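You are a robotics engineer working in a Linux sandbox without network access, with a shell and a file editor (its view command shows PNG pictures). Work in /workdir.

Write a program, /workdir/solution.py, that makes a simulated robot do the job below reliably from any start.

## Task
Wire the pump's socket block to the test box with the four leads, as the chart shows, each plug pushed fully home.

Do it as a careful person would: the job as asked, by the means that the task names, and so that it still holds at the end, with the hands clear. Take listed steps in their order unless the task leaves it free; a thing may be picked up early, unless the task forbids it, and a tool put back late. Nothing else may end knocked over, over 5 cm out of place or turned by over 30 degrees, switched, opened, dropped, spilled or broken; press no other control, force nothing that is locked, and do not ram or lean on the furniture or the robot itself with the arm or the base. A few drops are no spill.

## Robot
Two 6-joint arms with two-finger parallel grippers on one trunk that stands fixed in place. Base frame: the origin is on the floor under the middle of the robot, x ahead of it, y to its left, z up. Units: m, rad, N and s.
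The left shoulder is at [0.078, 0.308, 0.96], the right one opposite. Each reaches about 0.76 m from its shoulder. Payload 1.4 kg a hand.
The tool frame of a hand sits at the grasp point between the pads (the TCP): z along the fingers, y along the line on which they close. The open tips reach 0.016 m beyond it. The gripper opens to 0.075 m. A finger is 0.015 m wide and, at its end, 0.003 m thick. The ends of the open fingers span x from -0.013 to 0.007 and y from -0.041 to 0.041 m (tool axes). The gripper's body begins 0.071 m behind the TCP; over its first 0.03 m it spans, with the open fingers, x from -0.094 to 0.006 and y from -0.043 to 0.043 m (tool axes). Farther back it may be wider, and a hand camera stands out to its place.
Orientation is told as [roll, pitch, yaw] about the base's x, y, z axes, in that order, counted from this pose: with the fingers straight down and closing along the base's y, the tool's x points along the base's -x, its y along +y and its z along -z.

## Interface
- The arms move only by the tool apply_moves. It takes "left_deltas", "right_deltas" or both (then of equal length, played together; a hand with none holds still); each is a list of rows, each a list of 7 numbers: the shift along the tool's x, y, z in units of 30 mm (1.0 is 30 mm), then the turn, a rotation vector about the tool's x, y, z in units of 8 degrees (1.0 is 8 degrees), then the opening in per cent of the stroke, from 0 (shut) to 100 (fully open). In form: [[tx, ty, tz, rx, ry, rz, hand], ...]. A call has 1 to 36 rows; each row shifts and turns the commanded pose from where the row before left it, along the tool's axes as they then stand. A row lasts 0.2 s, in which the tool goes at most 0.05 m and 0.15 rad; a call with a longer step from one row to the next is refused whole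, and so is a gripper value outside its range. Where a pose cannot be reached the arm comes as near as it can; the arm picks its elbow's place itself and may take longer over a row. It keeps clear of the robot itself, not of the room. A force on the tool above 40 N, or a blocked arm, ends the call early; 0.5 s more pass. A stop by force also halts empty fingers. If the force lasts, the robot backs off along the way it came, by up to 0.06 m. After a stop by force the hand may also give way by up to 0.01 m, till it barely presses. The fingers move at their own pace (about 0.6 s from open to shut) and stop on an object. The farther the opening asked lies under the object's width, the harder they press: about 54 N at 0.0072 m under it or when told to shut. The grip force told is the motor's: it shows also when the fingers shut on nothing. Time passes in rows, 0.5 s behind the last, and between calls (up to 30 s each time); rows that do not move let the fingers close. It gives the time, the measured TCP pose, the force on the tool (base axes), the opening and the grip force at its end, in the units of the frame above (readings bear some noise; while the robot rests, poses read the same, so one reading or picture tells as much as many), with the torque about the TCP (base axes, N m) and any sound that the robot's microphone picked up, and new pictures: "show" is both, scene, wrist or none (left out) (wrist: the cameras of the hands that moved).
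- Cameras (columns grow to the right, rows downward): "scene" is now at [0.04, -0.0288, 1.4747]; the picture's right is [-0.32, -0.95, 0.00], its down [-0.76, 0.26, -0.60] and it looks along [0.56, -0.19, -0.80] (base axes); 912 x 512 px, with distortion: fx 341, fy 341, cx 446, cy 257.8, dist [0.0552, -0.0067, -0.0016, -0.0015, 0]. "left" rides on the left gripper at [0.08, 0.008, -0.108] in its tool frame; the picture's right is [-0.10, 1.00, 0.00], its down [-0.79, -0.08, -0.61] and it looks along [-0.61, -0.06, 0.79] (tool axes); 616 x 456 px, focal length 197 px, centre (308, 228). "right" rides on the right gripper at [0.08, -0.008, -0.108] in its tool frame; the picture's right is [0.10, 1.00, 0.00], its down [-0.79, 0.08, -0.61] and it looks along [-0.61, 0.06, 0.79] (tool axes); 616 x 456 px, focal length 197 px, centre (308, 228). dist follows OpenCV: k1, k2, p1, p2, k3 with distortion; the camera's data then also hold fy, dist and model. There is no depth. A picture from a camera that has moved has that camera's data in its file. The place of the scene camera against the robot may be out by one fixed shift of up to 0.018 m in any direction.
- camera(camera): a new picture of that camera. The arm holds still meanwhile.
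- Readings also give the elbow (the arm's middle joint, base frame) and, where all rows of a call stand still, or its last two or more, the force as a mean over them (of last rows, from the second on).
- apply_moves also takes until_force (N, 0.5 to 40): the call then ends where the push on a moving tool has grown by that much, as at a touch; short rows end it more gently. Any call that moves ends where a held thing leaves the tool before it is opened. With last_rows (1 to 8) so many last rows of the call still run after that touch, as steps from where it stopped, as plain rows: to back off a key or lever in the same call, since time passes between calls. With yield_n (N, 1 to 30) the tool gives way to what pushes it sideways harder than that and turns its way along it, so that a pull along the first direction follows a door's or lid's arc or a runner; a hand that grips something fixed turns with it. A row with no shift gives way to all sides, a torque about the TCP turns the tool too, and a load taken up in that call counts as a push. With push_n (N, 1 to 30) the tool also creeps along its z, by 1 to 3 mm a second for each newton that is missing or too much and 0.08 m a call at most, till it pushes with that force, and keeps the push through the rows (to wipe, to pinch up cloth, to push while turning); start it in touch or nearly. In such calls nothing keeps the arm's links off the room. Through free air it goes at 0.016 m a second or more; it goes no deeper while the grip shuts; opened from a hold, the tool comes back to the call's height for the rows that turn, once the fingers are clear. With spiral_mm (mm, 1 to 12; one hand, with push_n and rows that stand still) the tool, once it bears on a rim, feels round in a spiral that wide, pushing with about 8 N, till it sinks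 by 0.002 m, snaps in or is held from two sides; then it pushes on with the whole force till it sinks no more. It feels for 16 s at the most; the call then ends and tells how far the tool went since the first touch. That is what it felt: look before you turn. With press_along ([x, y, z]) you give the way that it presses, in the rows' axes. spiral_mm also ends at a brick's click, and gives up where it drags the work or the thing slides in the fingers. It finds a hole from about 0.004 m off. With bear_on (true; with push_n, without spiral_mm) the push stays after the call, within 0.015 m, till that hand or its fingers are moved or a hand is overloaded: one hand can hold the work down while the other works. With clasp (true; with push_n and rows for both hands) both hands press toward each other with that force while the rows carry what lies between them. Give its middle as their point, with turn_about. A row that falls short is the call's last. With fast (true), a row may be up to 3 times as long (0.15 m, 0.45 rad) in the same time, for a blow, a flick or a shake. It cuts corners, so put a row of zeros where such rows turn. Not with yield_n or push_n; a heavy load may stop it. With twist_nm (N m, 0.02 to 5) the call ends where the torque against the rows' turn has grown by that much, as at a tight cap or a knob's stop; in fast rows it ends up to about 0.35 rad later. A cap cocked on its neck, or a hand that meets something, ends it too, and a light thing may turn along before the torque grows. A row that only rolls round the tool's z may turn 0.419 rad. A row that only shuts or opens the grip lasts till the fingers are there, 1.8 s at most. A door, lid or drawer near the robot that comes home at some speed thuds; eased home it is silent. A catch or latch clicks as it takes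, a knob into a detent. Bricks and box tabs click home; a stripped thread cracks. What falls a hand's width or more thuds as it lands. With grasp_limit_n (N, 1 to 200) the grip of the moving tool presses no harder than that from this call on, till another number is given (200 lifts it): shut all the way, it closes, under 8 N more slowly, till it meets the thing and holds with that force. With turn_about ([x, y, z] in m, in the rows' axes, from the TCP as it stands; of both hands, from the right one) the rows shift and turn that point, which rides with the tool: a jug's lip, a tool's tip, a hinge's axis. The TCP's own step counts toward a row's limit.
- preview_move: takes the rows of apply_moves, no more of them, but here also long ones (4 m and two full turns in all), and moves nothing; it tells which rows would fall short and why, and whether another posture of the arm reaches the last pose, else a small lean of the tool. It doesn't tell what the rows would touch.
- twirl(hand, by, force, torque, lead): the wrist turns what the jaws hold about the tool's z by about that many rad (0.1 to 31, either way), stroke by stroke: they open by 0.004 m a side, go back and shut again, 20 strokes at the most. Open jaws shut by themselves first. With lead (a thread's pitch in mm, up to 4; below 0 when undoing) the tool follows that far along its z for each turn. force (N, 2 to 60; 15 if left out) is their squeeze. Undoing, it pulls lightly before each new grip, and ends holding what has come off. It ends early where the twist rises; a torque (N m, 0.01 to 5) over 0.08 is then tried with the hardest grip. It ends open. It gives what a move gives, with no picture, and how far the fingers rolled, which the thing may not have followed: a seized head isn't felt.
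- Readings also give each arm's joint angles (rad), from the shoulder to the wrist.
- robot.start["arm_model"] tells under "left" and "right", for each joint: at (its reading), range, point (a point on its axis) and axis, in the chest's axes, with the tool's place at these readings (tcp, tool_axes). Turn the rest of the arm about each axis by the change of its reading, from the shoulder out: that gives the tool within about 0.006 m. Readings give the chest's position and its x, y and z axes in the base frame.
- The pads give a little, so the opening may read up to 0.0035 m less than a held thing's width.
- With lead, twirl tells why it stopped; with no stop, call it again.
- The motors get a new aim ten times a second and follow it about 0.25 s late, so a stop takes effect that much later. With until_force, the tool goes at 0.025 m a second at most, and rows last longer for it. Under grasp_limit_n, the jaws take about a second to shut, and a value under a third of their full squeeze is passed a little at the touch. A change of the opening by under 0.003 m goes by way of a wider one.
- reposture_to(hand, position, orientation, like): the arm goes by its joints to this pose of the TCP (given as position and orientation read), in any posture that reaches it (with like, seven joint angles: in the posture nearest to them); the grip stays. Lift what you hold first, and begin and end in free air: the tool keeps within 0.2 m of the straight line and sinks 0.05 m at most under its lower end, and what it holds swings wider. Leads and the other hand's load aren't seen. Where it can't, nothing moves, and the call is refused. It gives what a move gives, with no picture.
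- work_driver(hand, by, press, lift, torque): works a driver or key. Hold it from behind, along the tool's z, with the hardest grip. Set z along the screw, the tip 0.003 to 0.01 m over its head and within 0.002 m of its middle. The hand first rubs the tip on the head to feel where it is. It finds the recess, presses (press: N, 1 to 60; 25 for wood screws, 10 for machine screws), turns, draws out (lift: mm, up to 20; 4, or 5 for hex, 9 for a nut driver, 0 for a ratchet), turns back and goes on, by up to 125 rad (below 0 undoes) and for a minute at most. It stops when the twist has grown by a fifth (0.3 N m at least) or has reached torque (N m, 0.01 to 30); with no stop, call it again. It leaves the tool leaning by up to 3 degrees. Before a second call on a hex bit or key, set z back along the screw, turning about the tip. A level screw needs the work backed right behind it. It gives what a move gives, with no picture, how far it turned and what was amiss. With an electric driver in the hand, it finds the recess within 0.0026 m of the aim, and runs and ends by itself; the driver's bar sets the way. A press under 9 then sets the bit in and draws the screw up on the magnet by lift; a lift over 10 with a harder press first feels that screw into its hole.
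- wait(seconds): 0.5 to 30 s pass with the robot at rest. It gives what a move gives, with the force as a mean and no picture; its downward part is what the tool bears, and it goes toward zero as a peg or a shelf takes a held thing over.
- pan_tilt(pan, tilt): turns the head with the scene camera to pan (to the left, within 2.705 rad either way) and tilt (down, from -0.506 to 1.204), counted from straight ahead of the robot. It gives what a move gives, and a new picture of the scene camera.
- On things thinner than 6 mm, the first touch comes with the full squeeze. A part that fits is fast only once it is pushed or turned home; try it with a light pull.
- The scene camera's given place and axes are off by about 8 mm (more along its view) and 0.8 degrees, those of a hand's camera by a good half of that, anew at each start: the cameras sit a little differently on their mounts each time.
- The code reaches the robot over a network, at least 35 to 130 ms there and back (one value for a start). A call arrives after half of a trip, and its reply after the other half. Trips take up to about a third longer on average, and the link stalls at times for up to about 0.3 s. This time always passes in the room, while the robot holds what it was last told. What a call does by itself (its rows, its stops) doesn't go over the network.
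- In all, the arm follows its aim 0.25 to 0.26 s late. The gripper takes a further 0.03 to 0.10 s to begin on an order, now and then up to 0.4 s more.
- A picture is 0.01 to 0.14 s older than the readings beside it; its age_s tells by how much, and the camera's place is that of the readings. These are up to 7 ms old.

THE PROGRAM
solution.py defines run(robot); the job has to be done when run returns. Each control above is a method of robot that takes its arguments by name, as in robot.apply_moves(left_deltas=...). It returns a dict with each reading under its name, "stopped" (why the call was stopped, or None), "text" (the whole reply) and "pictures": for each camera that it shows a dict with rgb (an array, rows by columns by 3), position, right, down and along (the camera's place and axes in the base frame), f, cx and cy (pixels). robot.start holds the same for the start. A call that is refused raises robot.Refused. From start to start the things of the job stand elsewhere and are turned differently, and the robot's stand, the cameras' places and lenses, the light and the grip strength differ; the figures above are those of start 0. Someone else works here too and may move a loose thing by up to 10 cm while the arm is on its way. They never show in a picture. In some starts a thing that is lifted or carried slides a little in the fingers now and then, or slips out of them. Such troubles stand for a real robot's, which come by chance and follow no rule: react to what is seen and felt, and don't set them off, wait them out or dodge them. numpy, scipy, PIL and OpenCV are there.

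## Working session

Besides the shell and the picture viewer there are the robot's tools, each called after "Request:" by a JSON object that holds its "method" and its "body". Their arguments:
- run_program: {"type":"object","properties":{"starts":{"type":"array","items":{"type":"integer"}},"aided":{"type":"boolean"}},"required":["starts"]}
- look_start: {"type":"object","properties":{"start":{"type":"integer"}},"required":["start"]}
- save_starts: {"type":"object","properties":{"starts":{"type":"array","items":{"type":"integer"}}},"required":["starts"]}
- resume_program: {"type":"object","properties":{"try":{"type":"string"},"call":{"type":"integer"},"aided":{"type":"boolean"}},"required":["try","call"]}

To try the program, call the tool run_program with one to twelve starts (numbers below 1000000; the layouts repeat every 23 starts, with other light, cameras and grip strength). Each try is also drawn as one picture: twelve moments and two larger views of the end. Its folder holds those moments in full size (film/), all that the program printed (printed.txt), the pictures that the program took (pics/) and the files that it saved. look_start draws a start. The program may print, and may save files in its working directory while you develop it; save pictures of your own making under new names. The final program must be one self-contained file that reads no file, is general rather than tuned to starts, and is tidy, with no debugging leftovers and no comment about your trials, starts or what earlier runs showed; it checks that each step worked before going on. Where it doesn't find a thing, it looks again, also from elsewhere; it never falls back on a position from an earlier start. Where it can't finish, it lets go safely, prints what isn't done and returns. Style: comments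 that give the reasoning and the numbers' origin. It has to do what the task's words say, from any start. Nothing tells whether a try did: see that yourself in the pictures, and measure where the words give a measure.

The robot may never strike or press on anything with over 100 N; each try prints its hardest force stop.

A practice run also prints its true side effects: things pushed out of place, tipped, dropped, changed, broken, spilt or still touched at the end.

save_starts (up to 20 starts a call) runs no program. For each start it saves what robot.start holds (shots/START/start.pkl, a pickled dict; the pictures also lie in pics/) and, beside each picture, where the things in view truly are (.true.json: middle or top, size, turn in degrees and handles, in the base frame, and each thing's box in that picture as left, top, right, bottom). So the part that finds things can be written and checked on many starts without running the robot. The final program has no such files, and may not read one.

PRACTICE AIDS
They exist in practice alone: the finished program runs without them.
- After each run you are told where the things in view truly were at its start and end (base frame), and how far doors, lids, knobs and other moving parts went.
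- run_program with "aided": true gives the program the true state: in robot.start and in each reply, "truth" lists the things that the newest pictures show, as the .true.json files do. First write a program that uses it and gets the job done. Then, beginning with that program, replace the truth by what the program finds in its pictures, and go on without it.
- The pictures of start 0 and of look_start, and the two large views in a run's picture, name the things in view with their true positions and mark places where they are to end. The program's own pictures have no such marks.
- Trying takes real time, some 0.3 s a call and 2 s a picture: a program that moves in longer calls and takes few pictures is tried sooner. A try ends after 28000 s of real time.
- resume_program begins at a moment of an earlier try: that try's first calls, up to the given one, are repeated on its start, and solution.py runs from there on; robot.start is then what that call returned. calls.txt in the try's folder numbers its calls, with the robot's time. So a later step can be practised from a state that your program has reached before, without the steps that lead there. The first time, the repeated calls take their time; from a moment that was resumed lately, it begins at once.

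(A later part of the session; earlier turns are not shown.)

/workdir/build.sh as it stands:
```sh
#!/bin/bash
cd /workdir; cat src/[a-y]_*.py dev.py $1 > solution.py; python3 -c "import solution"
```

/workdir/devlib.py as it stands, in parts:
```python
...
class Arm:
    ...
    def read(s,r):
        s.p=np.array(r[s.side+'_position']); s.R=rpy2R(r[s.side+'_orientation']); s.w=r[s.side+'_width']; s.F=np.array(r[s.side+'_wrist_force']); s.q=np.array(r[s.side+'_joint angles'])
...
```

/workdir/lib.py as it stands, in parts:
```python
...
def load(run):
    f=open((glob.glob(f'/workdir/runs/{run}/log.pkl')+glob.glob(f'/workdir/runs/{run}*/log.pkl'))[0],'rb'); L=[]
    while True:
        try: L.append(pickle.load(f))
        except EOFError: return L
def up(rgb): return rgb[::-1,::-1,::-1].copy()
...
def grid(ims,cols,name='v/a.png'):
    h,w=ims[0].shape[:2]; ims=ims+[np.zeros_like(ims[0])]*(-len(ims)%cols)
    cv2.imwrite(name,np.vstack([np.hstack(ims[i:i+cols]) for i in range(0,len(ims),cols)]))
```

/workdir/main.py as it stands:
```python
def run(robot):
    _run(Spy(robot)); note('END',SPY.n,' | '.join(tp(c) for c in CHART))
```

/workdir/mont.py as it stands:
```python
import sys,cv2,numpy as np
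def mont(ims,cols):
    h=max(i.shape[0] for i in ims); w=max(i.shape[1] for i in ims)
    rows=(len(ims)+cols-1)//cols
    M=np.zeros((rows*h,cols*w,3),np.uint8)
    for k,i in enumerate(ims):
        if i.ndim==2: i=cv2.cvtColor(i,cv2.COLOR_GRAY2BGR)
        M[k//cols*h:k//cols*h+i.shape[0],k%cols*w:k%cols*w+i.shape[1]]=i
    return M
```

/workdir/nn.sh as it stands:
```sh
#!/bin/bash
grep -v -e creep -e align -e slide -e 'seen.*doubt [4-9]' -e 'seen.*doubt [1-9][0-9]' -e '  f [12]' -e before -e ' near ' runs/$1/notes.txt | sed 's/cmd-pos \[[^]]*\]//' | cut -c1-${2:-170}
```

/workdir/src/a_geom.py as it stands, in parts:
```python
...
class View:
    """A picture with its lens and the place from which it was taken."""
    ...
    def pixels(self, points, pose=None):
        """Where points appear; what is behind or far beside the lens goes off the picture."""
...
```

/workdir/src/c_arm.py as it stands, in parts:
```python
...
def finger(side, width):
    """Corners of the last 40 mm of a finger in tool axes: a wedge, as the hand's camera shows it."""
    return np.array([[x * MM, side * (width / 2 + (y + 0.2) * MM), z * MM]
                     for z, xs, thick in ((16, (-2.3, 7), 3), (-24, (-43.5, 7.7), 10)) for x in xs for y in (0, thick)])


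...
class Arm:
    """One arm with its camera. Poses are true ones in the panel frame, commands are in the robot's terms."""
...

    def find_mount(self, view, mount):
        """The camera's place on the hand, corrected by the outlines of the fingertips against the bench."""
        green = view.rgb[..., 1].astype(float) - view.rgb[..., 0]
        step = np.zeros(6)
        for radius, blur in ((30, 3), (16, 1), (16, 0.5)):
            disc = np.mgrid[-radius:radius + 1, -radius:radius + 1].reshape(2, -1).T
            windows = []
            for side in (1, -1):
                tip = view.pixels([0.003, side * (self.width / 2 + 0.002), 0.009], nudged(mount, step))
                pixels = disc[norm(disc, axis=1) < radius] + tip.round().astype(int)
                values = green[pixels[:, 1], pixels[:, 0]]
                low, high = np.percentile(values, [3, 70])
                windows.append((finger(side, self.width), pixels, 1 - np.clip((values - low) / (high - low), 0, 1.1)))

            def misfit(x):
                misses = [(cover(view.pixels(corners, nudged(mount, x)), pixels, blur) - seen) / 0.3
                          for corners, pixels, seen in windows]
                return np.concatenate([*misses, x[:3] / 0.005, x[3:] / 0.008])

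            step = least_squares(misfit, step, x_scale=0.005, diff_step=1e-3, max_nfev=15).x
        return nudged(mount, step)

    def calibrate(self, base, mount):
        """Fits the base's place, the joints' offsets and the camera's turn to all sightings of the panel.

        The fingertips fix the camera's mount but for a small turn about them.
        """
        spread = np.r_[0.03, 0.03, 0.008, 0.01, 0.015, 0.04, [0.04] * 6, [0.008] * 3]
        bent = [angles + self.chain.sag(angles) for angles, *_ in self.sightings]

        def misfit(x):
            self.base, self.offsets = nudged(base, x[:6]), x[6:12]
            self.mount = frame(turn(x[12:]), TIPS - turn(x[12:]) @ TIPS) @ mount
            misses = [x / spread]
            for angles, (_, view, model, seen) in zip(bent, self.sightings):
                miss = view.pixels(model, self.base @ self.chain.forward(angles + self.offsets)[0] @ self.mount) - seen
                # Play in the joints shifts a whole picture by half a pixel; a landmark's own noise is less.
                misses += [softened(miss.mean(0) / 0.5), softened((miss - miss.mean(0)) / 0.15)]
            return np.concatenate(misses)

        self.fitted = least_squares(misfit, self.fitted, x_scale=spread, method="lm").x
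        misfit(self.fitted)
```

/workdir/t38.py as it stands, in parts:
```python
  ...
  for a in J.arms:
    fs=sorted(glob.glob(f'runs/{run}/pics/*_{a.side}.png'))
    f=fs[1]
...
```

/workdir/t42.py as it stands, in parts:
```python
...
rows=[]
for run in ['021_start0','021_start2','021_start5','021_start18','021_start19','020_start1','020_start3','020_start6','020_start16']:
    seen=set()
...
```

```bash
cd /workdir; cat > t44.py <<'E'
from lib import *
import lib,re,inspect,textwrap
src=open('src/c_arm.py').read(); a=src.index('    def find_mount'); b=src.index('    def calibrate')
exec(textwrap.dedent(src[a:b]).replace('view.rgb[..., 1].astype(float) - view.rgb[..., 0]','np.ptp(view.rgb, axis=2).astype(float)'))
ims=[]
for run in ['021_start5','021_start4','021_start6']:
  L=load(run)
  class R: start=L[0][2]
  for side in('right',):
    a=Arm(R,side); fs=sorted(glob.glob(f'runs/{run}/pics/*_{a.side}.png'))
    f=fs[1]; d=json.load(open(f[:-3]+'json')); d['rgb']=cv2.imread(f)[...,::-1].copy()
    v=View(d); k=5; im=cv2.resize(d['rgb'],None,fx=k,fy=k,interpolation=cv2.INTER_CUBIC)
    for mm,c in((a.find_mount(v,a.mount),(0,255,255)),(find_mount(a,v,a.mount),(255,0,255))):
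        for s in(1,-1): cv2.polylines(im,[cv2.convexHull((((v.pixels(finger(s,a.width),mm)+.5)*k-.5)*16).astype(np.int32))],True,c,1,cv2.LINE_AA,4)
    ims.append(up(im)[190*k:275*k,200*k:430*k])
grid(ims,1)
E
python3 t44.py
```

```text
(no output)
```

View /workdir/v/a.png

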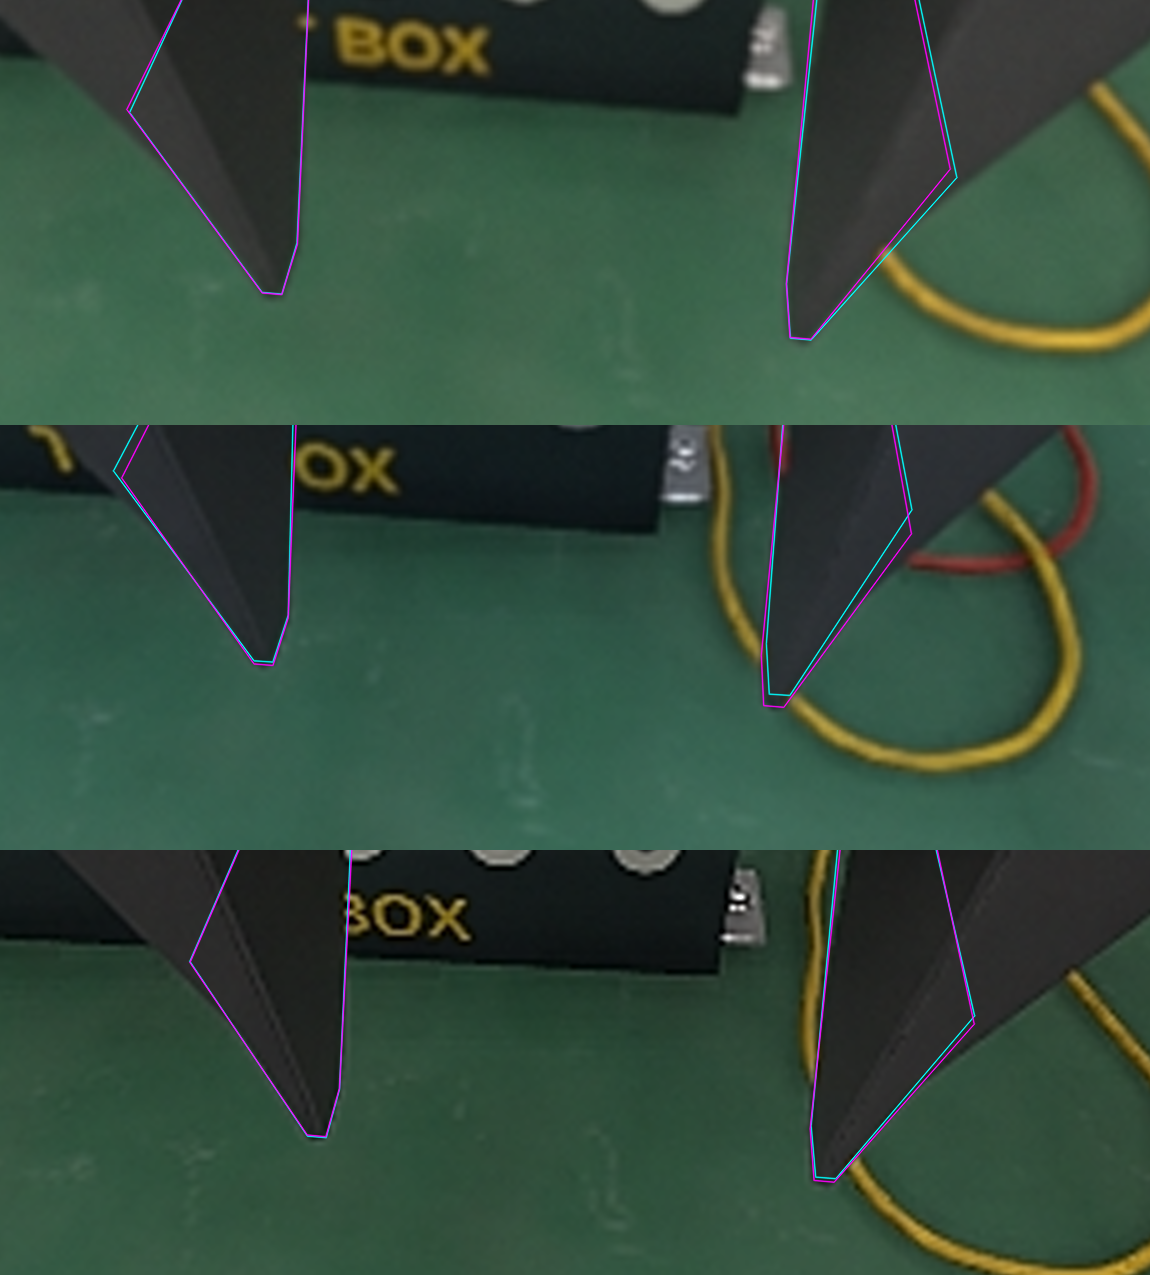

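```bash
cd /workdir; python3 - <<'E'
def sub(f,a,b):
    s=open(f).read(); assert s.count(a)==1,(f,a,s.count(a)); open(f,'w').write(s.replace(a,b))
f='src/c_arm.py'
sub(f,'''        step = np.zeros(6)
        for radius''','''        leads = cv2.dilate(np.uint8((np.ptp(view.rgb, axis=2) > 35) & (view.rgb.argmax(2) != 1)), np.ones((5, 5)))
        step = np.zeros(6)
        for radius''')
sub(f,'''                values = green[''','''                pixels = pixels[leads[pixels[:, 1], pixels[:, 0]] == 0]
                values = green[''')
E
sed -i "s/exec(textwrap.*/exec(textwrap.dedent(src[a:b]).replace('== 0]','>= 0]'))/" t44.py; sed -i 's/    ims.append/    print(gap(a.mount,a.find_mount(v,a.mount))[:3]*1000); ims.append/' t44.py; python3 t44.py; ./build.sh main.py
```

```text
[ 2.38 -0.57 -1.85]
[10.23 -4.7  -1.49]
[ 5.96  3.68 -7.45]
```

Request:
{"method": "run_program", "body": {"starts": [1,3,4,6,7,10,11,12,14,16,17,41], "aided": true}}

```text
start 1: the program ran to its end; ended at 701 s after 504 calls; force stops 0; side effects: none; picture: runs/022_start1/film.png
truly, at the start (base frame, m): green test lead middle [0.507, 0.177, 0.743]; green plug middle [0.627, 0.2, 0.747], turned -74.0 degrees; green plug middle [0.641, 0.148, 0.747], turned -74.0 degrees; red test lead middle [0.419, -0.616, 0.743]; red plug middle [0.536, -0.552, 0.747], turned -73.0 degrees; red plug middle [0.552, -0.603, 0.747], turned -73.0 degrees; blue test lead middle [0.634, 0.314, 0.743]; blue plug middle [0.767, 0.3, 0.747], turned -107.0 degrees; blue plug middle [0.751, 0.249, 0.747], turned -107.0 degrees; yellow test lead middle [0.584, -0.408, 0.743]; yellow plug middle [0.721, -0.413, 0.747], turned -128.0 degrees; yellow plug middle [0.688, -0.455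, 0.747], turned -128.0 degrees
truly, at the end (base frame, m): green test lead middle [0.395, -0.064, 0.769]; green plug middle [0.483, -0.21, 0.785], turned -90.0 degrees; green plug middle [0.483, 0.085, 0.785], turned -90.0 degrees; red test lead middle [0.374, -0.059, 0.772]; red plug middle [0.483, -0.13, 0.785], turned -90.0 degrees; red plug middle [0.483, 0.04, 0.785], turned -90.0 degrees; blue test lead middle [0.38, -0.064, 0.77]; blue plug middle [0.483, -0.005, 0.785], turned -90.0 degrees; blue plug middle [0.483, -0.17, 0.785], turned 89.0 degrees; yellow test lead middle [0.404, -0.163, 0.768]; yellow plug middle [0.483, -0.29, 0.785], turned -90.0 degrees; yellow plug middle [0.483, -0.05, 0.785], turned -90.0 degrees
All four leads are wired as the chart shows, and their plugs are home.

start 3: the program ran to its end; ended at 685 s after 510 calls; force stops 0; side effects: none; picture: runs/022_start3/film.png
truly, at the start (base frame, m): green test lead middle [0.576, 0.26, 0.743]; green plug middle [0.709, 0.246, 0.747], turned -108.0 degrees; green plug middle [0.692, 0.195, 0.747], turned -108.0 degrees; red test lead middle [0.632, -0.457, 0.743]; red plug middle [0.761, -0.423, 0.747], turned -87.0 degrees; red plug middle [0.763, -0.477, 0.747], turned -87.0 degrees; blue test lead middle [0.421, 0.446, 0.743]; blue plug middle [0.545, 0.397, 0.747], turned -123.0 degrees; blue plug middle [0.515, 0.351, 0.747], turned -123.0 degrees; yellow test lead middle [0.522, -0.372, 0.743]; yellow plug middle [0.659, -0.358, 0.747], turned -107.0 degrees; yellow plug middle [0.643, -0.408, 0.747], turned -106.0 degrees
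truly, at the end (base frame, m): green test lead middle [0.397, -0.012, 0.769]; green plug middle [0.483, -0.16, 0.785], turned -91.0 degrees; green plug middle [0.483, 0.135, 0.785], turned -90.0 degrees; red test lead middle [0.38, -0.007, 0.78]; red plug middle [0.483, 0.089, 0.785], turned 91.0 degrees; red plug middle [0.483, -0.08, 0.785], turned -90.0 degrees; blue test lead middle [0.374, -0.017, 0.773]; blue plug middle [0.483, -0.12, 0.785], turned -91.0 degrees; blue plug middle [0.483, 0.045, 0.785], turned -90.0 degrees; yellow test lead middle [0.396, -0.152, 0.774]; yellow plug middle [0.483, -0.24, 0.785], turned -90.0 degrees; yellow plug middle [0.483, 0.0, 0.785], turned -89.0 degrees
All four leads are wired as the chart shows, and their plugs are home.

start 4: the program ran to its end; ended at 881 s after 627 calls; force stops 1, the hardest at 40 N; side effects: none; picture: runs/022_start4/film.png
truly, at the start (base frame, m): green test lead middle [0.418, 0.151, 0.743]; green plug middle [0.542, 0.2, 0.747], turned -81.0 degrees; green plug middle [0.552, 0.146, 0.747], turned -80.0 degrees; red test lead middle [0.574, -0.45, 0.743]; red plug middle [0.707, -0.463, 0.747], turned -107.0 degrees; red plug middle [0.691, -0.515, 0.747], turned -107.0 degrees; blue test lead middle [0.564, 0.184, 0.743]; blue plug middle [0.687, 0.238, 0.747], turned -78.0 degrees; blue plug middle [0.698, 0.185, 0.747], turned -78.0 degrees; yellow test lead middle [0.512, -0.412, 0.744]; yellow plug middle [0.636, -0.366, 0.747], turned -82.0 degrees; yellow plug middle [0.648, -0.42, 0.747], turned -84.0 degrees
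truly, at the end (base frame, m): green test lead middle [0.421, -0.066, 0.762]; green plug middle [0.483, 0.085, 0.785], turned -90.0 degrees; green plug middle [0.483, -0.21, 0.785], turned -91.0 degrees; red test lead middle [0.39, -0.074, 0.777]; red plug middle [0.483, 0.04, 0.785], turned 91.0 degrees; red plug middle [0.483, -0.13, 0.785], turned -90.0 degrees; blue test lead middle [0.411, -0.036, 0.773]; blue plug middle [0.483, -0.17, 0.785], turned -91.0 degrees; blue plug middle [0.483, -0.005, 0.785], turned -90.0 degrees; yellow test lead middle [0.37, -0.174, 0.773]; yellow plug middle [0.483, -0.29, 0.785], turned -90.0 degrees; yellow plug middle [0.483, -0.05, 0.785], turned -90.0 degrees
All four leads are wired as the chart shows, and their plugs are home.

start 6: the program ran to its end; ended at 665 s after 522 calls; force stops 0; side effects: none; picture: runs/022_start6/film.png
truly, at the start (base frame, m): green test lead middle [0.547, 0.225, 0.743]; green plug middle [0.664, 0.256, 0.747], turned -69.0 degrees; green plug middle [0.684, 0.206, 0.747], turned -69.0 degrees; red test lead middle [0.621, -0.455, 0.743]; red plug middle [0.714, -0.361, 0.747], turned -55.0 degrees; red plug middle [0.745, -0.404, 0.747], turned -55.0 degrees; blue test lead middle [0.512, 0.444, 0.743]; blue plug middle [0.637, 0.398, 0.747], turned -122.0 degrees; blue plug middle [0.609, 0.352, 0.747], turned -122.0 degrees; yellow test lead middle [0.484, -0.373, 0.743]; yellow plug middle [0.621, -0.364, 0.747], turned -111.0 degrees; yellow plug middle [0.602, -0.414, 0.747], turned -111.0 degrees
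truly, at the end (base frame, m): green test lead middle [0.392, -0.016, 0.771]; green plug middle [0.483, -0.16, 0.785], turned -90.0 degrees; green plug middle [0.483, 0.135, 0.785], turned -90.0 degrees; red test lead middle [0.376, 0.004, 0.776]; red plug middle [0.483, 0.09, 0.785], turned 90.0 degrees; red plug middle [0.483, -0.08, 0.785], turned -90.0 degrees; blue test lead middle [0.379, -0.018, 0.773]; blue plug middle [0.483, 0.045, 0.785], turned -90.0 degrees; blue plug middle [0.483, -0.12, 0.785], turned 89.0 degrees; yellow test lead middle [0.388, -0.122, 0.772]; yellow plug middle [0.483, -0.24, 0.785], turned -90.0 degrees; yellow plug middle [0.483, 0.0, 0.785], turned -90.0 degrees
All four leads are wired as the chart shows, and their plugs are home.

start 7: the program ran to its end; ended at 764 s after 596 calls; force stops 0; side effects: none; picture: runs/022_start7/film.png
truly, at the start (base frame, m): green test lead middle [0.538, 0.209, 0.744]; green plug middle [0.655, 0.245, 0.747], turned -67.0 degrees; green plug middle [0.676, 0.196, 0.747], turned -67.0 degrees; red test lead middle [0.397, -0.561, 0.743]; red plug middle [0.509, -0.504, 0.747], turned -78.0 degrees; red plug middle [0.523, -0.517, 0.747], turned -61.0 degrees; blue test lead middle [0.512, 0.278, 0.743]; blue plug middle [0.608, 0.37, 0.747], turned -58.0 degrees; blue plug middle [0.637, 0.324, 0.747], turned -58.0 degrees; yellow test lead middle [0.454, -0.439, 0.743]
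truly, at the end (base frame, m): green test lead middle [0.393, -0.013, 0.773]; green plug middle [0.483, -0.16, 0.785], turned -90.0 degrees; green plug middle [0.483, 0.135, 0.785], turned -90.0 degrees; red test lead middle [0.373, -0.035, 0.785]; red plug middle [0.483, -0.08, 0.785], turned -89.0 degrees; red plug middle [0.483, 0.089, 0.785], turned -89.0 degrees; blue test lead middle [0.385, -0.006, 0.774]; blue plug middle [0.483, 0.045, 0.785], turned -90.0 degrees; blue plug middle [0.483, -0.12, 0.785], turned 89.0 degrees; yellow test lead middle [0.387, -0.118, 0.773]; yellow plug middle [0.483, -0.24, 0.785], turned -90.0 degrees; yellow plug middle [0.483, 0.0, 0.785], turned -89.0 degrees
All four leads are wired as the chart shows, and their plugs are home.

start 10: the program ran to its end; ended at 747 s after 600 calls; force stops 0; side effects: none; picture: runs/022_start10/film.png
truly, at the start (base frame, m): green test lead middle [0.433, 0.206, 0.744]; green plug middle [0.558, 0.253, 0.747], turned -82.0 degrees; green plug middle [0.566, 0.199, 0.747], turned -81.0 degrees; red test lead middle [0.653, -0.454, 0.743]; red plug middle [0.742, -0.355, 0.747], turned -54.0 degrees; red plug middle [0.774, -0.398, 0.747], turned -54.0 degrees; blue test lead middle [0.488, 0.298, 0.743]; blue plug middle [0.58, 0.395, 0.747], turned -55.0 degrees; blue plug middle [0.611, 0.351, 0.747], turned -55.0 degrees; yellow test lead middle [0.374, -0.466, 0.743]; yellow plug middle [0.498, -0.415, 0.747], turned -79.0 degrees; yellow plug middle [0.508, -0.468, 0.747], turned -79.0 degrees
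truly, at the end (base frame, m): green test lead middle [0.424, -0.006, 0.764]; green plug middle [0.483, 0.135, 0.785], turned -90.0 degrees; green plug middle [0.483, -0.16, 0.785], turned -91.0 degrees; red test lead middle [0.379, 0.009, 0.766]; red plug middle [0.483, -0.08, 0.785], turned -90.0 degrees; red plug middle [0.483, 0.09, 0.785], turned -89.0 degrees; blue test lead middle [0.398, 0.007, 0.769]; blue plug middle [0.483, -0.12, 0.785], turned -90.0 degrees; blue plug middle [0.483, 0.045, 0.785], turned -90.0 degrees; yellow test lead middle [0.402, -0.119, 0.779]; yellow plug middle [0.483, 0.0, 0.785], turned 90.0 degrees; yellow plug middle [0.483, -0.24, 0.785], turned -90.0 degrees
All four leads are wired as the chart shows, and their plugs are home.

start 11: the program ran to its end; ended at 617 s after 474 calls; force stops 0; side effects: none; picture: runs/022_start11/film.png
truly, at the start (base frame, m): green test lead middle [0.526, 0.357, 0.743]; green plug middle [0.655, 0.391, 0.747], turned -87.0 degrees; green plug middle [0.658, 0.338, 0.747], turned -87.0 degrees; red test lead middle [0.437, -0.476, 0.743]; red plug middle [0.555, -0.413, 0.747], turned -73.0 degrees; red plug middle [0.57, -0.465, 0.747], turned -73.0 degrees; blue test lead middle [0.64, 0.481, 0.743]; blue plug middle [0.774, 0.474, 0.747], turned -104.0 degrees; blue plug middle [0.76, 0.422, 0.747], turned -104.0 degrees; yellow test lead middle [0.545, -0.309, 0.743]; yellow plug middle [0.66, -0.288, 0.747], turned -68.0 degrees; yellow plug middle [0.68, -0.338, 0.747], turned -68.0 degrees
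truly, at the end (base frame, m): green test lead middle [0.409, 0.093, 0.773]; green plug middle [0.483, -0.06, 0.785], turned -91.0 degrees; green plug middle [0.483, 0.235, 0.785], turned -90.0 degrees; red test lead middle [0.385, 0.08, 0.781]; red plug middle [0.483, 0.189, 0.785], turned -101.0 degrees; red plug middle [0.483, 0.02, 0.785], turned -90.0 degrees; blue test lead middle [0.38, 0.082, 0.778]; blue plug middle [0.483, 0.145, 0.785], turned -90.0 degrees; blue plug middle [0.483, -0.02, 0.785], turned 89.0 degrees; yellow test lead middle [0.426, -0.064, 0.776]; yellow plug middle [0.483, 0.099, 0.785], turned 91.0 degrees; yellow plug middle [0.483, -0.14, 0.785], turned -90.0 degrees
All four leads are wired as the chart shows, and their plugs are home.

start 12: the program ran to its end; ended at 1298 s after 926 calls; force stops 0; side effects: none; picture: runs/022_start12/film.png
truly, at the start (base frame, m): green test lead middle [0.53, 0.227, 0.744]; green plug middle [0.659, 0.262, 0.747], turned -87.0 degrees; green plug middle [0.662, 0.208, 0.747], turned -87.0 degrees; red test lead middle [0.595, -0.402, 0.746]; red plug middle [0.722, -0.437, 0.747], turned -117.0 degrees; red plug middle [0.698, -0.485, 0.747], turned -117.0 degrees; blue test lead middle [0.454, 0.256, 0.743]; blue plug middle [0.538, 0.359, 0.747], turned -51.0 degrees; blue plug middle [0.572, 0.318, 0.747], turned -51.0 degrees; yellow test lead middle [0.5, -0.414, 0.743]; yellow plug middle [0.63, -0.387, 0.747], turned -90.0 degrees; yellow plug middle [0.63, -0.44, 0.747], turned -90.0 degrees
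truly, at the end (base frame, m): green test lead middle [0.394, 0.01, 0.767]; green plug middle [0.483, -0.16, 0.785], turned -90.0 degrees; green plug middle [0.483, 0.135, 0.785], turned -90.0 degrees; red test lead middle [0.366, 0.012, 0.779]; red plug middle [0.482, -0.08, 0.785], turned -90.0 degrees; red plug middle [0.482, 0.09, 0.785], turned -90.0 degrees; blue test lead middle [0.41, -0.034, 0.774]; blue plug middle [0.483, 0.044, 0.785], turned 91.0 degrees; blue plug middle [0.483, -0.12, 0.785], turned -92.0 degrees; yellow test lead middle [0.398, -0.121, 0.781]; yellow plug middle [0.483, -0.001, 0.785], turned 88.0 degrees; yellow plug middle [0.483, -0.24, 0.785], turned -90.0 degrees
All four leads are wired as the chart shows, and their plugs are home.

start 14: the program ran to its end; ended at 693 s after 524 calls; force stops 0; side effects: none; picture: runs/022_start14/film.png
truly, at the start (base frame, m): green test lead middle [0.463, 0.228, 0.743]; green plug middle [0.589, 0.202, 0.747], turned -107.0 degrees; green plug middle [0.574, 0.151, 0.747], turned -107.0 degrees; red test lead middle [0.558, -0.46, 0.743]; red plug middle [0.689, -0.488, 0.747], turned -114.0 degrees; red plug middle [0.666, -0.537, 0.747], turned -112.0 degrees; blue test lead middle [0.608, 0.315, 0.743]; blue plug middle [0.71, 0.4, 0.747], turned -62.0 degrees; blue plug middle [0.736, 0.353, 0.747], turned -62.0 degrees; yellow test lead middle [0.524, -0.405, 0.744]; yellow plug middle [0.655, -0.378, 0.747], turned -68.0 degrees
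truly, at the end (base frame, m): green test lead middle [0.397, -0.011, 0.772]; green plug middle [0.483, -0.16, 0.785], turned -91.0 degrees; green plug middle [0.483, 0.135, 0.785], turned -90.0 degrees; red test lead middle [0.384, -0.037, 0.791]; red plug middle [0.483, 0.089, 0.785], turned 91.0 degrees; red plug middle [0.483, -0.08, 0.785], turned -90.0 degrees; blue test lead middle [0.407, 0.02, 0.772]; blue plug middle [0.483, 0.045, 0.785], turned -90.0 degrees; blue plug middle [0.483, -0.12, 0.785], turned 90.0 degrees; yellow test lead middle [0.375, -0.114, 0.775]; yellow plug middle [0.483, -0.24, 0.785], turned -90.0 degrees; yellow plug middle [0.483, 0.0, 0.785], turned -89.0 degrees
All four leads are wired as the chart shows, and their plugs are home.

start 16: the program ran to its end; ended at 798 s after 582 calls; force stops 0; side effects: none; picture: runs/022_start16/film.png
truly, at the start (base frame, m): green test lead middle [0.555, 0.132, 0.744]; green plug middle [0.675, 0.168, 0.747], turned -71.0 degrees; green plug middle [0.692, 0.117, 0.747], turned -71.0 degrees; red test lead middle [0.522, -0.568, 0.743]; red plug middle [0.618, -0.659, 0.747], turned -121.0 degrees; blue test lead middle [0.493, 0.224, 0.743]; blue plug middle [0.595, 0.31, 0.747], turned -62.0 degrees; blue plug middle [0.621, 0.262, 0.747], turned -62.0 degrees; yellow test lead middle [0.547, -0.518, 0.744]; yellow plug middle [0.686, -0.48, 0.747], turned -69.0 degrees
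truly, at the end (base frame, m): green test lead middle [0.393, -0.116, 0.77]; green plug middle [0.483, -0.26, 0.785], turned -90.0 degrees; green plug middle [0.483, 0.035, 0.785], turned -90.0 degrees; red test lead middle [0.386, -0.138, 0.793]; red plug middle [0.483, -0.01, 0.785], turned 90.0 degrees; red plug middle [0.483, -0.18, 0.785], turned -90.0 degrees; blue test lead middle [0.386, -0.111, 0.774]; blue plug middle [0.483, -0.055, 0.785], turned -90.0 degrees; blue plug middle [0.483, -0.22, 0.785], turned 90.0 degrees; yellow test lead middle [0.384, -0.212, 0.774]; yellow plug middle [0.483, -0.34, 0.785], turned -90.0 degrees; yellow plug middle [0.483, -0.1, 0.785], turned -90.0 degrees
All four leads are wired as the chart shows, and their plugs are home.

start 17: the program ran to its end; ended at 767 s after 568 calls; force stops 0; side effects: none; picture: runs/022_start17/film.png
truly, at the start (base frame, m): green test lead middle [0.469, 0.221, 0.747]; green plug middle [0.573, 0.208, 0.747], turned -100.0 degrees; green plug middle [0.567, 0.166, 0.747], turned -97.0 degrees; red test lead middle [0.606, -0.474, 0.743]; red plug middle [0.735, -0.433, 0.747], turned -87.0 degrees; red plug middle [0.738, -0.486, 0.747], turned -87.0 degrees; blue test lead middle [0.444, 0.309, 0.744]; blue plug middle [0.568, 0.361, 0.747], turned -78.0 degrees; blue plug middle [0.578, 0.309, 0.747], turned -79.0 degrees; yellow test lead middle [0.458, -0.357, 0.743]; yellow plug middle [0.591, -0.363, 0.747], turned -104.0 degrees; yellow plug middle [0.578, -0.415, 0.747], turned -104.0 degrees
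truly, at the end (base frame, m): green test lead middle [0.401, -0.004, 0.783]; green plug middle [0.483, -0.16, 0.785], turned -91.0 degrees; green plug middle [0.483, 0.135, 0.785], turned -90.0 degrees; red test lead middle [0.39, -0.037, 0.775]; red plug middle [0.483, 0.09, 0.785], turned 91.0 degrees; red plug middle [0.483, -0.08, 0.785], turned -90.0 degrees; blue test lead middle [0.384, -0.013, 0.764]; blue plug middle [0.483, -0.12, 0.785], turned -91.0 degrees; blue plug middle [0.483, 0.045, 0.785], turned -90.0 degrees; yellow test lead middle [0.389, -0.111, 0.769]; yellow plug middle [0.483, -0.24, 0.785], turned -90.0 degrees; yellow plug middle [0.483, 0.0, 0.785], turned -90.0 degrees
All four leads are wired as the chart shows, and their plugs are home.

start 41: the program ran to its end; ended at 711 s after 535 calls; force stops 0; side effects: none; picture: runs/022_start41/film.png
truly, at the start (base frame, m): green test lead middle [0.467, 0.301, 0.743]; green plug middle [0.599, 0.281, 0.747], turned -110.0 degrees; green plug middle [0.581, 0.231, 0.747], turned -110.0 degrees; red test lead middle [0.617, -0.415, 0.743]; red plug middle [0.742, -0.36, 0.747], turned -106.0 degrees; red plug middle [0.727, -0.412, 0.747], turned -106.0 degrees; blue test lead middle [0.61, 0.274, 0.747]; blue plug middle [0.742, 0.273, 0.747], turned -100.0 degrees; blue plug middle [0.733, 0.221, 0.747], turned -100.0 degrees; yellow test lead middle [0.521, -0.349, 0.743]
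truly, at the end (base frame, m): green test lead middle [0.407, -0.009, 0.778]; green plug middle [0.483, 0.135, 0.785], turned -90.0 degrees; green plug middle [0.483, -0.16, 0.785], turned 90.0 degrees; red test lead middle [0.391, -0.039, 0.774]; red plug middle [0.483, 0.09, 0.785], turned 91.0 degrees; red plug middle [0.483, -0.08, 0.785], turned -90.0 degrees; blue test lead middle [0.383, -0.024, 0.762]; blue plug middle [0.483, -0.12, 0.785], turned -91.0 degrees; blue plug middle [0.483, 0.045, 0.785], turned -90.0 degrees; yellow test lead middle [0.391, -0.119, 0.766]; yellow plug middle [0.483, -0.24, 0.785], turned -90.0 degrees; yellow plug middle [0.483, 0.0, 0.785], turned -90.0 degrees
All four leads are wired as the chart shows, and their plugs are home.
```

```bash
cd /workdir; cp -r src src_022
for s in 1 3 4 6 7 10 11 12 14 16 17 41; do f=runs/022_start$s/notes.txt; echo "$s: drags $(grep -c 'do drag' $f) fits $(grep -c 'do fit' $f) inhand $(grep -c 'in hand' $f) snag $(grep -c SNAG $f) lost $(grep -c LOST $f) putback $(grep -c 'PUT BACK' $f) again $(grep -c '== again' $f) views $(grep -c ' view ' $f) pop $(grep -c 'pop' $f) left $(grep -c 'left the tool' $f) reach $(grep -c 'reach' $f) thud $(grep -c thud $f)" $(grep covering $f | tr -d "[]'" | tr ',' '\n' | grep -v ' 0$' | grep -v ' -0$'| sed 's/.*covering//' | tr '\n' ' '); done; grep -h '!' runs/022_*/notes.txt | sed 's/^[0-9]* *//; s/row [0-9]*//; s/(.*hand)//' | sort | uniq -c
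```

```text
1: drags 3 fits 8 inhand 8 snag 0 lost 0 putback 0 again 0 views 11 pop 0 left 0 reach 0 thud 0
3: drags 3 fits 8 inhand 8 snag 0 lost 0 putback 0 again 0 views 12 pop 0 left 0 reach 0 thud 0
4: drags 7 fits 8 inhand 10 snag 0 lost 0 putback 0 again 0 views 18 pop 0 left 0 reach 0 thud 0 yellow-red -42 green-blue -18
6: drags 3 fits 8 inhand 9 snag 0 lost 0 putback 0 again 0 views 11 pop 0 left 0 reach 0 thud 0
7: drags 5 fits 8 inhand 10 snag 0 lost 0 putback 0 again 0 views 16 pop 0 left 0 reach 0 thud 0 green-blue -6
10: drags 5 fits 9 inhand 10 snag 0 lost 0 putback 0 again 0 views 14 pop 0 left 0 reach 0 thud 0 green-blue -40
11: drags 2 fits 8 inhand 8 snag 0 lost 0 putback 0 again 0 views 11 pop 0 left 0 reach 0 thud 0
12: drags 11 fits 11 inhand 15 snag 0 lost 0 putback 2 again 1 views 26 pop 0 left 0 reach 0 thud 0 yellow-red 70 green-blue 6
14: drags 2 fits 8 inhand 10 snag 0 lost 0 putback 0 again 0 views 10 pop 0 left 0 reach 0 thud 0 yellow-red -93
16: drags 3 fits 8 inhand 9 snag 0 lost 0 putback 0 again 2 views 11 pop 0 left 0 reach 0 thud 0
17: drags 3 fits 9 inhand 10 snag 0 lost 0 putback 1 again 0 views 12 pop 0 left 0 reach 0 thud 0 green-blue 48
41: drags 4 fits 8 inhand 8 snag 0 lost 0 putback 0 again 0 views 12 pop 0 left 0 reach 0 thud 0 green-blue 16
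     29 ! ['heard: snap', 'stopped in  : the arm was blocked; the commanded pose is now the measured one']
     66 ! ['heard: snap']
      1 ! ['stopped in  : the arm was blocked (hand on something outside); the commanded pose is now the measured one']
     61 ! ['stopped in  : the arm was blocked; the commanded pose is now the measured one']
      1 ! ['stopped in  : the force on the tool passed its limit at 40 N (the readings are from after the stop); the commanded pose is now the me']
```

```bash
cd /workdir; ./nn.sh 022_start12 150 | grep -v -e ' seen ' -e ' down ' -e ' shut ' -e 'carried True' -e touch -e '8 N' -e profile -e seated -e ' orders' -e '  drag ' -e heard | awk '!/truth/ || $0!=last {print} /truth/{}' | awk '{k=$0; sub(/^[0-9]+ +/,"",k)} k ~ /^truth/ && k==p {next} k ~ /^truth/ {p=k} {print}' | head -210
```

```text
0 match 0.90
31 right n 8 [ 41.4  -5.   -4.3  -3.4 -16.1   7.  -13.4  -5.2   8.6  59.3  -3.  -12.7  -6.9  12.3  -0.1] [-8.8  2.3 15.  -0.7  0.8  0. ]
34 covering ['green-yellow 0', 'green-blue 0', 'green-red 0', 'yellow-blue 0', 'yellow-red 70', 'blue-red 0']
87 left n 10 [ -6.8   5.7  -4.3  15.2  17.5 -12.1  17.7 -42.1  20.   76.6  46.  -49.   -7.8   8.    7.6] [ 6.6 -0.6 -2.3 -0.5  0.   0.8]
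90 covering ['green-yellow 0', 'green-blue 6', 'green-red 0', 'yellow-blue 0', 'yellow-red 0', 'blue-red 0']
90 == green EARTH
92 view left (60,195,130 h-35)
93    truth (160,128,-38 h3 t90) (163,74,-38 h3 t90)
93   do drag -2.34 left ['(-29,127,-43 h30)', '(-27,128,-25 h30)', '(-166,185,-25 h30)']
100    pinched pos [-28.7 127.3 -24.6]   F [0.2 0.3 7.6] w 0.0013 sq 52.8
109    dragged pos [-166.4  185.1  -19.5]   F [ 0.1 -0.3  2. ] w 0.0011 sq 53.3
112 == green EARTH
114 view left (-20,175,200 h-0)
115    truth (19,153,-38 h-12 t90) (48,94,-38 h-15 t90)
115   do drag -0.35 left ['(-87,182,-43 h-26)', '(-85,181,-25 h-26)', '(-149,154,-25 h9)']
122    pinched pos [-88.9 181.8 -24.9]   F [-2.  -0.4  9.1] w 0.0026 sq 53.1
129    dragged pos [-149.6  153.1  -19.5]   F [1.3 1.5 2.5] w 0.0026 sq 52.6
132 == green EARTH
134 view left (-20,175,200 h-0)
135    truth (-37,157,-38 h0 t90) (47,93,-38 h-12 t90)
135   do fit_plug 0.00 left ['(44,91,-38 h-12)', '(34,92,-26 h-2)']
138    hover (42,91,-38 h-12) 0.74 truth (-37,157,-38 h0 t90) (47,93,-38 h-12 t90)
153    in hand [ 0.5 -3.7  0.4] 0.59 ahead -1.2 true (-41.0,-1.9,9.0 t101) rel (7.6,0.7,1.9)
169       ! ['stopped in row 5 (left hand): the arm was blocked; the commanded pose is now the measured one']
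171       ! ['stopped in row 10 (left hand): the arm was blocked; the commanded pose is now the measured one']
173       ! ['stopped in row 11 (left hand): the arm was blocked; the commanded pose is now the measured one']
175       ! ['stopped in row 12 (left hand): the arm was blocked; the commanded pose is now the measured one']
177       ! ['stopped in row 12 (left hand): the arm was blocked; the commanded pose is now the measured one']
179    pressed [ 7.2  0.6 -6.7] False
182 == green PE
185 view left (60,195,130 h-35)
186    truth (-36,157,-38 h0 t90) (-23,1,0 h0 t91)
186   do fit_plug 0.50 left ['(-36,156,-38 h-0)', '(-46,159,-26 h-20)']
189    hover (-41,153,-38 h1) 0.72 truth (-36,157,-38 h0 t90) (-23,1,0 h0 t91)
204    in hand [ 0.4 -4.5  4.4] 0.76 ahead -7.8 true (-40.0,-293.6,3.0 t89) rel (2.9,0.6,-2.4)
227    pressed [11.2  0.5 -1.9] True
230 == blue V
233 view left (60,195,130 h-35)
234    truth (7,221,-38 h-116 t92) (11,193,-39 h-129 t90)
234   do drag -1.61 left ['(-119,67,-43 h54)', '(-118,69,-25 h54)', '(-182,42,-25 h54)']
242    pinched pos [-116.7   68.5  -25.4]   F [-1.4 -0.5  7. ] w 0.0018 sq 53.1
247    dragged pos [-185.    44.4  -20.6]   F [0.  1.1 1.4] w 0.0017 sq 52.8
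250 == blue V
252 view left (-100,45,140 h-0)
253    truth (-7,200,-37 h-134 t94) (-35,145,-38 h-145 t90)
253   do fit_plug 0.00 left ['(-20,189,-38 h47)', '(-27,182,-26 h47)']
256    hover (-20,191,-38 h47) 0.87 truth (-7,200,-37 h-134 t94) (-35,145,-38 h-145 t90)
270    in hand [-1.9  0.1 -7. ] 0.82 ahead 0.2 true (-36.0,-92.3,6.0 t94) rel (15.1,0.6,0.8)
288    pressed [13.5  0.1  0.9] True
291 == blue N
293 view left (-20,175,200 h-0)
294    truth (-0,-89,0 h179 t91) (-40,109,-39 h63 t90)
294   do fit_plug 0.00 left ['(-43,109,-38 h63)', '(-49,101,-26 h43)']
297    hover (-43,110,-38 h63) 0.83 truth (-0,-89,0 h179 t91) (-40,109,-39 h63 t90)
312    in hand [-0.4 -1.4 -8.9] 0.85 ahead -0.4 true (-47.9,-252.3,6.0 t94) rel (3.1,2.4,1.0)
334    pressed [10.2  0.5  1.7] True
337 == red L
342 view right (60,-605,130 h35)
343    truth (224,-567,-38 h-27 t90) (200,-615,-38 h-27 t90)
343   do drag -2.31 right ['(29,-547,-43 h-48)', '(31,-548,-25 h-48)', '(-159,-548,-25 h-48)']
350    pinched pos [  27.2 -550.   -25.9]   F [-1.4  0.   5.3] w 0.002 sq 53.0
361    dragged pos [-160.9 -547.2  -17.7]   F [1.  1.8 2.2] w 0.0016 sq 53.8
364 == red L
366 view right (-20,-585,200 h-0)
367    truth (105,-511,-39 h10 t90) (14,-598,-38 h-14 t90)
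367   do fit_plug 0.00 right ['(106,-510,-38 h10)', '(97,-513,-26 h30)']
370    hover (103,-510,-38 h11) 0.83 truth (105,-511,-39 h10 t90) (14,-598,-38 h-14 t90)
377 == red L
379 view right (60,-605,130 h35)
380    truth (108,-511,-38 h14 t90) (14,-598,-38 h-14 t90)
380   do drag -1.20 right ['(-111,-505,-43 h9)', '(-109,-505,-25 h9)', '(-158,-554,-25 h9)']
387    pinched pos [-109.5 -504.9  -25.8]   F [-1.2 -1.2  8.2] w 0.0013 sq 53.5
392    dragged pos [-158.7 -553.4  -19.3]   F [1.1 0.6 3. ] w 0.0013 sq 53.3
395 == red L
397 view right (-20,-585,200 h-0)
398    truth (59,-515,-38 h21 t89) (14,-598,-38 h-15 t90)
398   do drag -2.16 right ['(-70,-524,-43 h-3)', '(-68,-524,-25 h-3)', '(-105,-509,-25 h-23)']
405    pinched pos [ -68.7 -525.3  -25.9]   F [0.6 0.3 6.6] w 0.0013 sq 52.7
410    dragged pos [-106.5 -507.2  -17.4]   F [ 0.  -1.   3.1] w 0.0013 sq 52.6
413 == red L
415 view right (-20,-585,200 h-0)
416    truth (17,-511,-38 h11 t90) (14,-598,-38 h-14 t90)
416   do drag -1.74 right ['(-69,-506,-43 h-18)', '(-67,-506,-25 h-18)', '(-95,-535,-25 h17)']
423    pinched pos [ -67.6 -509.8  -25.8]   F [0.3 0.5 7.4] w 0.0027 sq 52.9
431    dragged pos [ -94.9 -536.1  -20.2]   F [-0.9  0.5  3.4] w 0.0025 sq 53.5
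434 == red L
436 view right (-20,-585,200 h-0)
437    truth (-12,-512,-38 h16 t90) (14,-599,-38 h-10 t90)
437   do drag -0.79 right ['(-35,-593,-43 h0)', '(-32,-593,-25 h0)', '(-72,-593,-25 h0)']
444    pinched pos [ -31.9 -596.2  -25.3]   F [-0.8  0.2  5.2] w 0.0023 sq 52.2
449    dragged pos [ -73.2 -592.1  -20.2]   F [-0.4  0.1  1.6] w 0.0023 sq 53.7
452 == red L
454 view right (-20,-585,200 h-0)
455    truth (-11,-514,-38 h17 t90) (-27,-594,-38 h-5 t89)
455   do drag -1.23 right ['(-75,-591,-43 h2)', '(-73,-591,-25 h2)', '(-113,-591,-25 h-0)']
462    pinched pos [ -73.1 -593.4  -25.6]   F [-0.8  1.4  6.2] w 0.0028 sq 52.6
466    dragged pos [-114.7 -591.4  -19.1]   F [0.2 0.7 2.4] w 0.0028 sq 52.9
469 == red L
471 view right (-20,-585,200 h-0)
472    truth (-11,-515,-38 h17 t90) (-68,-594,-38 h2 t90)
474 view right (60,-605,130 h35)
475   do drag 1.11 right ['(-55,-525,-43 h9)', '(-52,-525,-25 h9)', '(-89,-510,-25 h-22)']
482    pinched pos [ -53.2 -526.1  -25.8]   F [-1.4 -0.5  6.9] w 0.0024 sq 53.5
489    dragged pos [ -93.9 -509.6  -17.9]   F [-0.1 -1.   1.9] w 0.0024 sq 53.2
492 == red L
494 view right (-20,-585,200 h-0)
495    truth (-51,-516,-39 h-3 t90) (-68,-593,-38 h2 t90)
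497 view right (-100,-455,140 h-0)
498   do fit_plug 0.00 right ['(-53,-517,-38 h-2)', '(-63,-516,-26 h-2)']
501    hover (-54,-516,-38 h-1) 0.86 truth (-51,-516,-39 h-3 t90) (-68,-593,-38 h2 t90)
518    in hand [-0.2  1.3 -3.8] 0.70 ahead -2.4 true (-43.0,-212.1,10.0 t85) rel (5.4,1.1,2.8)
530    in hand [ 0.3 -0.6 -8.4] 0.73 ahead -2.4 true (-50.0,-220.1,4.0 t84) rel (5.3,0.2,2.3)
548       ! ['stopped in row 9 (right hand): the arm was blocked; the commanded pose is now the measured one']
550    pressed [12.9  0.   2.2] True
553 == red U
556 view right (-20,-585,200 h-0)
557    truth (-17,-214,0 h1 t89) (-73,-595,-38 h-67 t89)
559 view right (-100,-455,140 h-0)
560   do fit_plug 0.00 right ['(-76,-597,-38 h-69)', '(-78,-588,-26 h-79)']
563    hover (-76,-598,-38 h-69) 0.84 truth (-17,-214,0 h1 t89) (-73,-595,-38 h-67 t89)
576    in hand [  0.3  -0.  -10.6] 0.84 ahead -2.3 true (-45.0,-44.7,8.0 t88) rel (4.1,0.9,1.3)
576    PUT BACK
587 == red U
589 view right (-20,-585,200 h-0)
590    truth (-17,-214,0 h1 t90) (-73,-600,-38 h-81 t89)
590   do drag -0.29 right ['(-84,-556,-43 h-79)', '(-83,-558,-25 h-79)', '(-120,-543,-25 h-45)']
598    pinched pos [ -80.2 -557.6  -25.7]   F [-0.8 -0.6  5.4] w 0.0016 sq 53.2
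605    dragged pos [-119.5 -542.2  -18.9]   F [0.  0.2 3.6] w 0.0016 sq 52.7
608 == red U
610 view right (-20,-585,200 h-0)
611    truth (-17,-214,0 h1 t90) (-83,-570,-35 h-73 t92)
613 view right (-100,-455,140 h-0)
614   do fit_plug 0.00 right ['(-84,-574,-38 h-73)', '(-87,-565,-26 h-73)']
617    hover (-85,-577,-38 h-74) 0.83 truth (-17,-214,0 h1 t90) (-83,-570,-35 h-73 t92)
632    in hand [-3.2  2.2 -7.2] 0.80 ahead -0.9 true (-54.0,-44.0,11.0 t92) rel (-3.9,1.2,5.0)
648       ! ['stopped in row 4 (right hand): the arm was blocked; the commanded pose is now the measured one']
650       ! ['stopped in row 7 (right hand): the arm was blocked; the commanded pose is now the measured one']
654       ! ['stopped in row 2 (right hand): the arm was blocked; the commanded pose is now the measured one']
656       ! ['stopped in row 9 (right hand): the arm was blocked; the commanded pose is now the measured one']
658    pressed [  1.9 -18.2 -19.9] False
661    in hand [-3.5  1.7 -8.4] 0.82 ahead -0.9 true (-48.0,-50.9,-1.0 t92) rel (-3.4,-0.2,2.7)
679    in hand [-3.1  2.2 -7.5] 0.82 ahead -0.9 true (-45.0,-54.9,2.0 t93) rel (-3.8,0.9,4.0)
698    in hand [-3.2  1.6 -7.2] 0.80 ahead -0.9 true (-44.0,-44.0,4.0 t94) rel (-4.0,0.5,5.2)
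712       ! ['stopped in row 4 (right hand): the arm was blocked; the commanded pose is now the measured one']
716       ! ['stopped in row 2 (right hand): the arm was blocked; the commanded pose is now the measured one']
719       ! ['stopped in row 2 (right hand): the arm was blocked; the commanded pose is now the measured one']
721    pressed [  0.9 -17.1 -13.8] False
721    PUT BACK
732 == red U
734 view right (-20,-585,200 h-0)
735    truth (-17,-214,0 h0 t90) (-73,-570,-35 h-84 t94)
735   do fit_plug 0.00 right ['(-77,-574,-38 h-81)', '(-78,-565,-26 h-81)']
738    hover (-75,-577,-38 h-81) 0.83 truth (-17,-214,0 h0 t90) (-73,-570,-35 h-84 t94)
752    in hand [-2.4  2.  -6.4] 0.85 ahead -0.2 true (-51.0,-40.6,12.0 t96) rel (-2.1,1.0,3.9)
769    in hand [-2.5  1.7 -7. ] 0.84 ahead -0.2 true (-47.0,-48.3,-4.0 t96) rel (-1.3,1.4,4.6)
790       ! ['stopped in row 2 (right hand): the arm was blocked; the commanded pose is now the measured one']
792       ! ['stopped in row 8 (right hand): the arm was blocked; the commanded pose is now the measured one']
798    pressed [12.9 -0.1 -0.6] True
801 == yellow 12 uF
804 view right (60,-605,130 h35)
805    truth (4,-534,-38 h-14 t90) (48,-574,-38 h-5 t90)
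805   do fit_plug 0.00 right ['(50,-575,-38 h-5)', '(40,-574,-26 h-5)']
808    hover (50,-573,-38 h-5) 0.87 truth (4,-534,-38 h-14 t90) (48,-574,-38 h-5 t90)
822    in hand [-3.6  0.1 -4.3] 0.82 ahead -0.9 true (-50.0,-373.9,8.0 t90) rel (-0.4,0.8,1.3)
834       ! ['stopped in row 5 (right hand): the arm was blocked; the commanded pose is now the measured one']
841    pressed [13.9  0.2  0.4] True
844 == yellow Z
848 view right (60,-605,130 h35)
849    truth (22,-525,-39 h169 t90) (-16,-374,0 h0 t90)
849   do fit_plug 0.00 right ['(10,-522,-38 h-11)', '(0,-520,-26 h-11)']
853    hover (9,-521,-38 h-9) 0.88 truth (22,-525,-39 h169 t90) (-16,-374,0 h0 t90)
870    in hand [-3.5 -0.  -2.1] 0.78 ahead -2.0 true (-34.0,-133.4,6.0 t88) rel (15.8,0.7,1.2)
888    pressed [12.2 -0.1  0.4] True
899 == again EARTH 0.0018258352991425795
913       ! ['stopped in row 9 (left hand): the arm was blocked; the commanded pose is now the measured one']
917       ! ['stopped in row 10 (left hand): the arm was blocked; the commanded pose is now the measured one']
919    again 6.5 pos [-20.1  -0.1  12.9]   F [ 0.8 -1.3  1.3] w 0.0124 sq 52.6
926 END 926 (-16,-294,0 h0 t90) (-16,1,0 h0 t91) | (-0,-135,0 h178 t89) (-16,-374,0 h0 t90) | (-0,-90,0 h-179 t90) (-16,-254,0 h-2 t91) | (-17,-214,0 
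```

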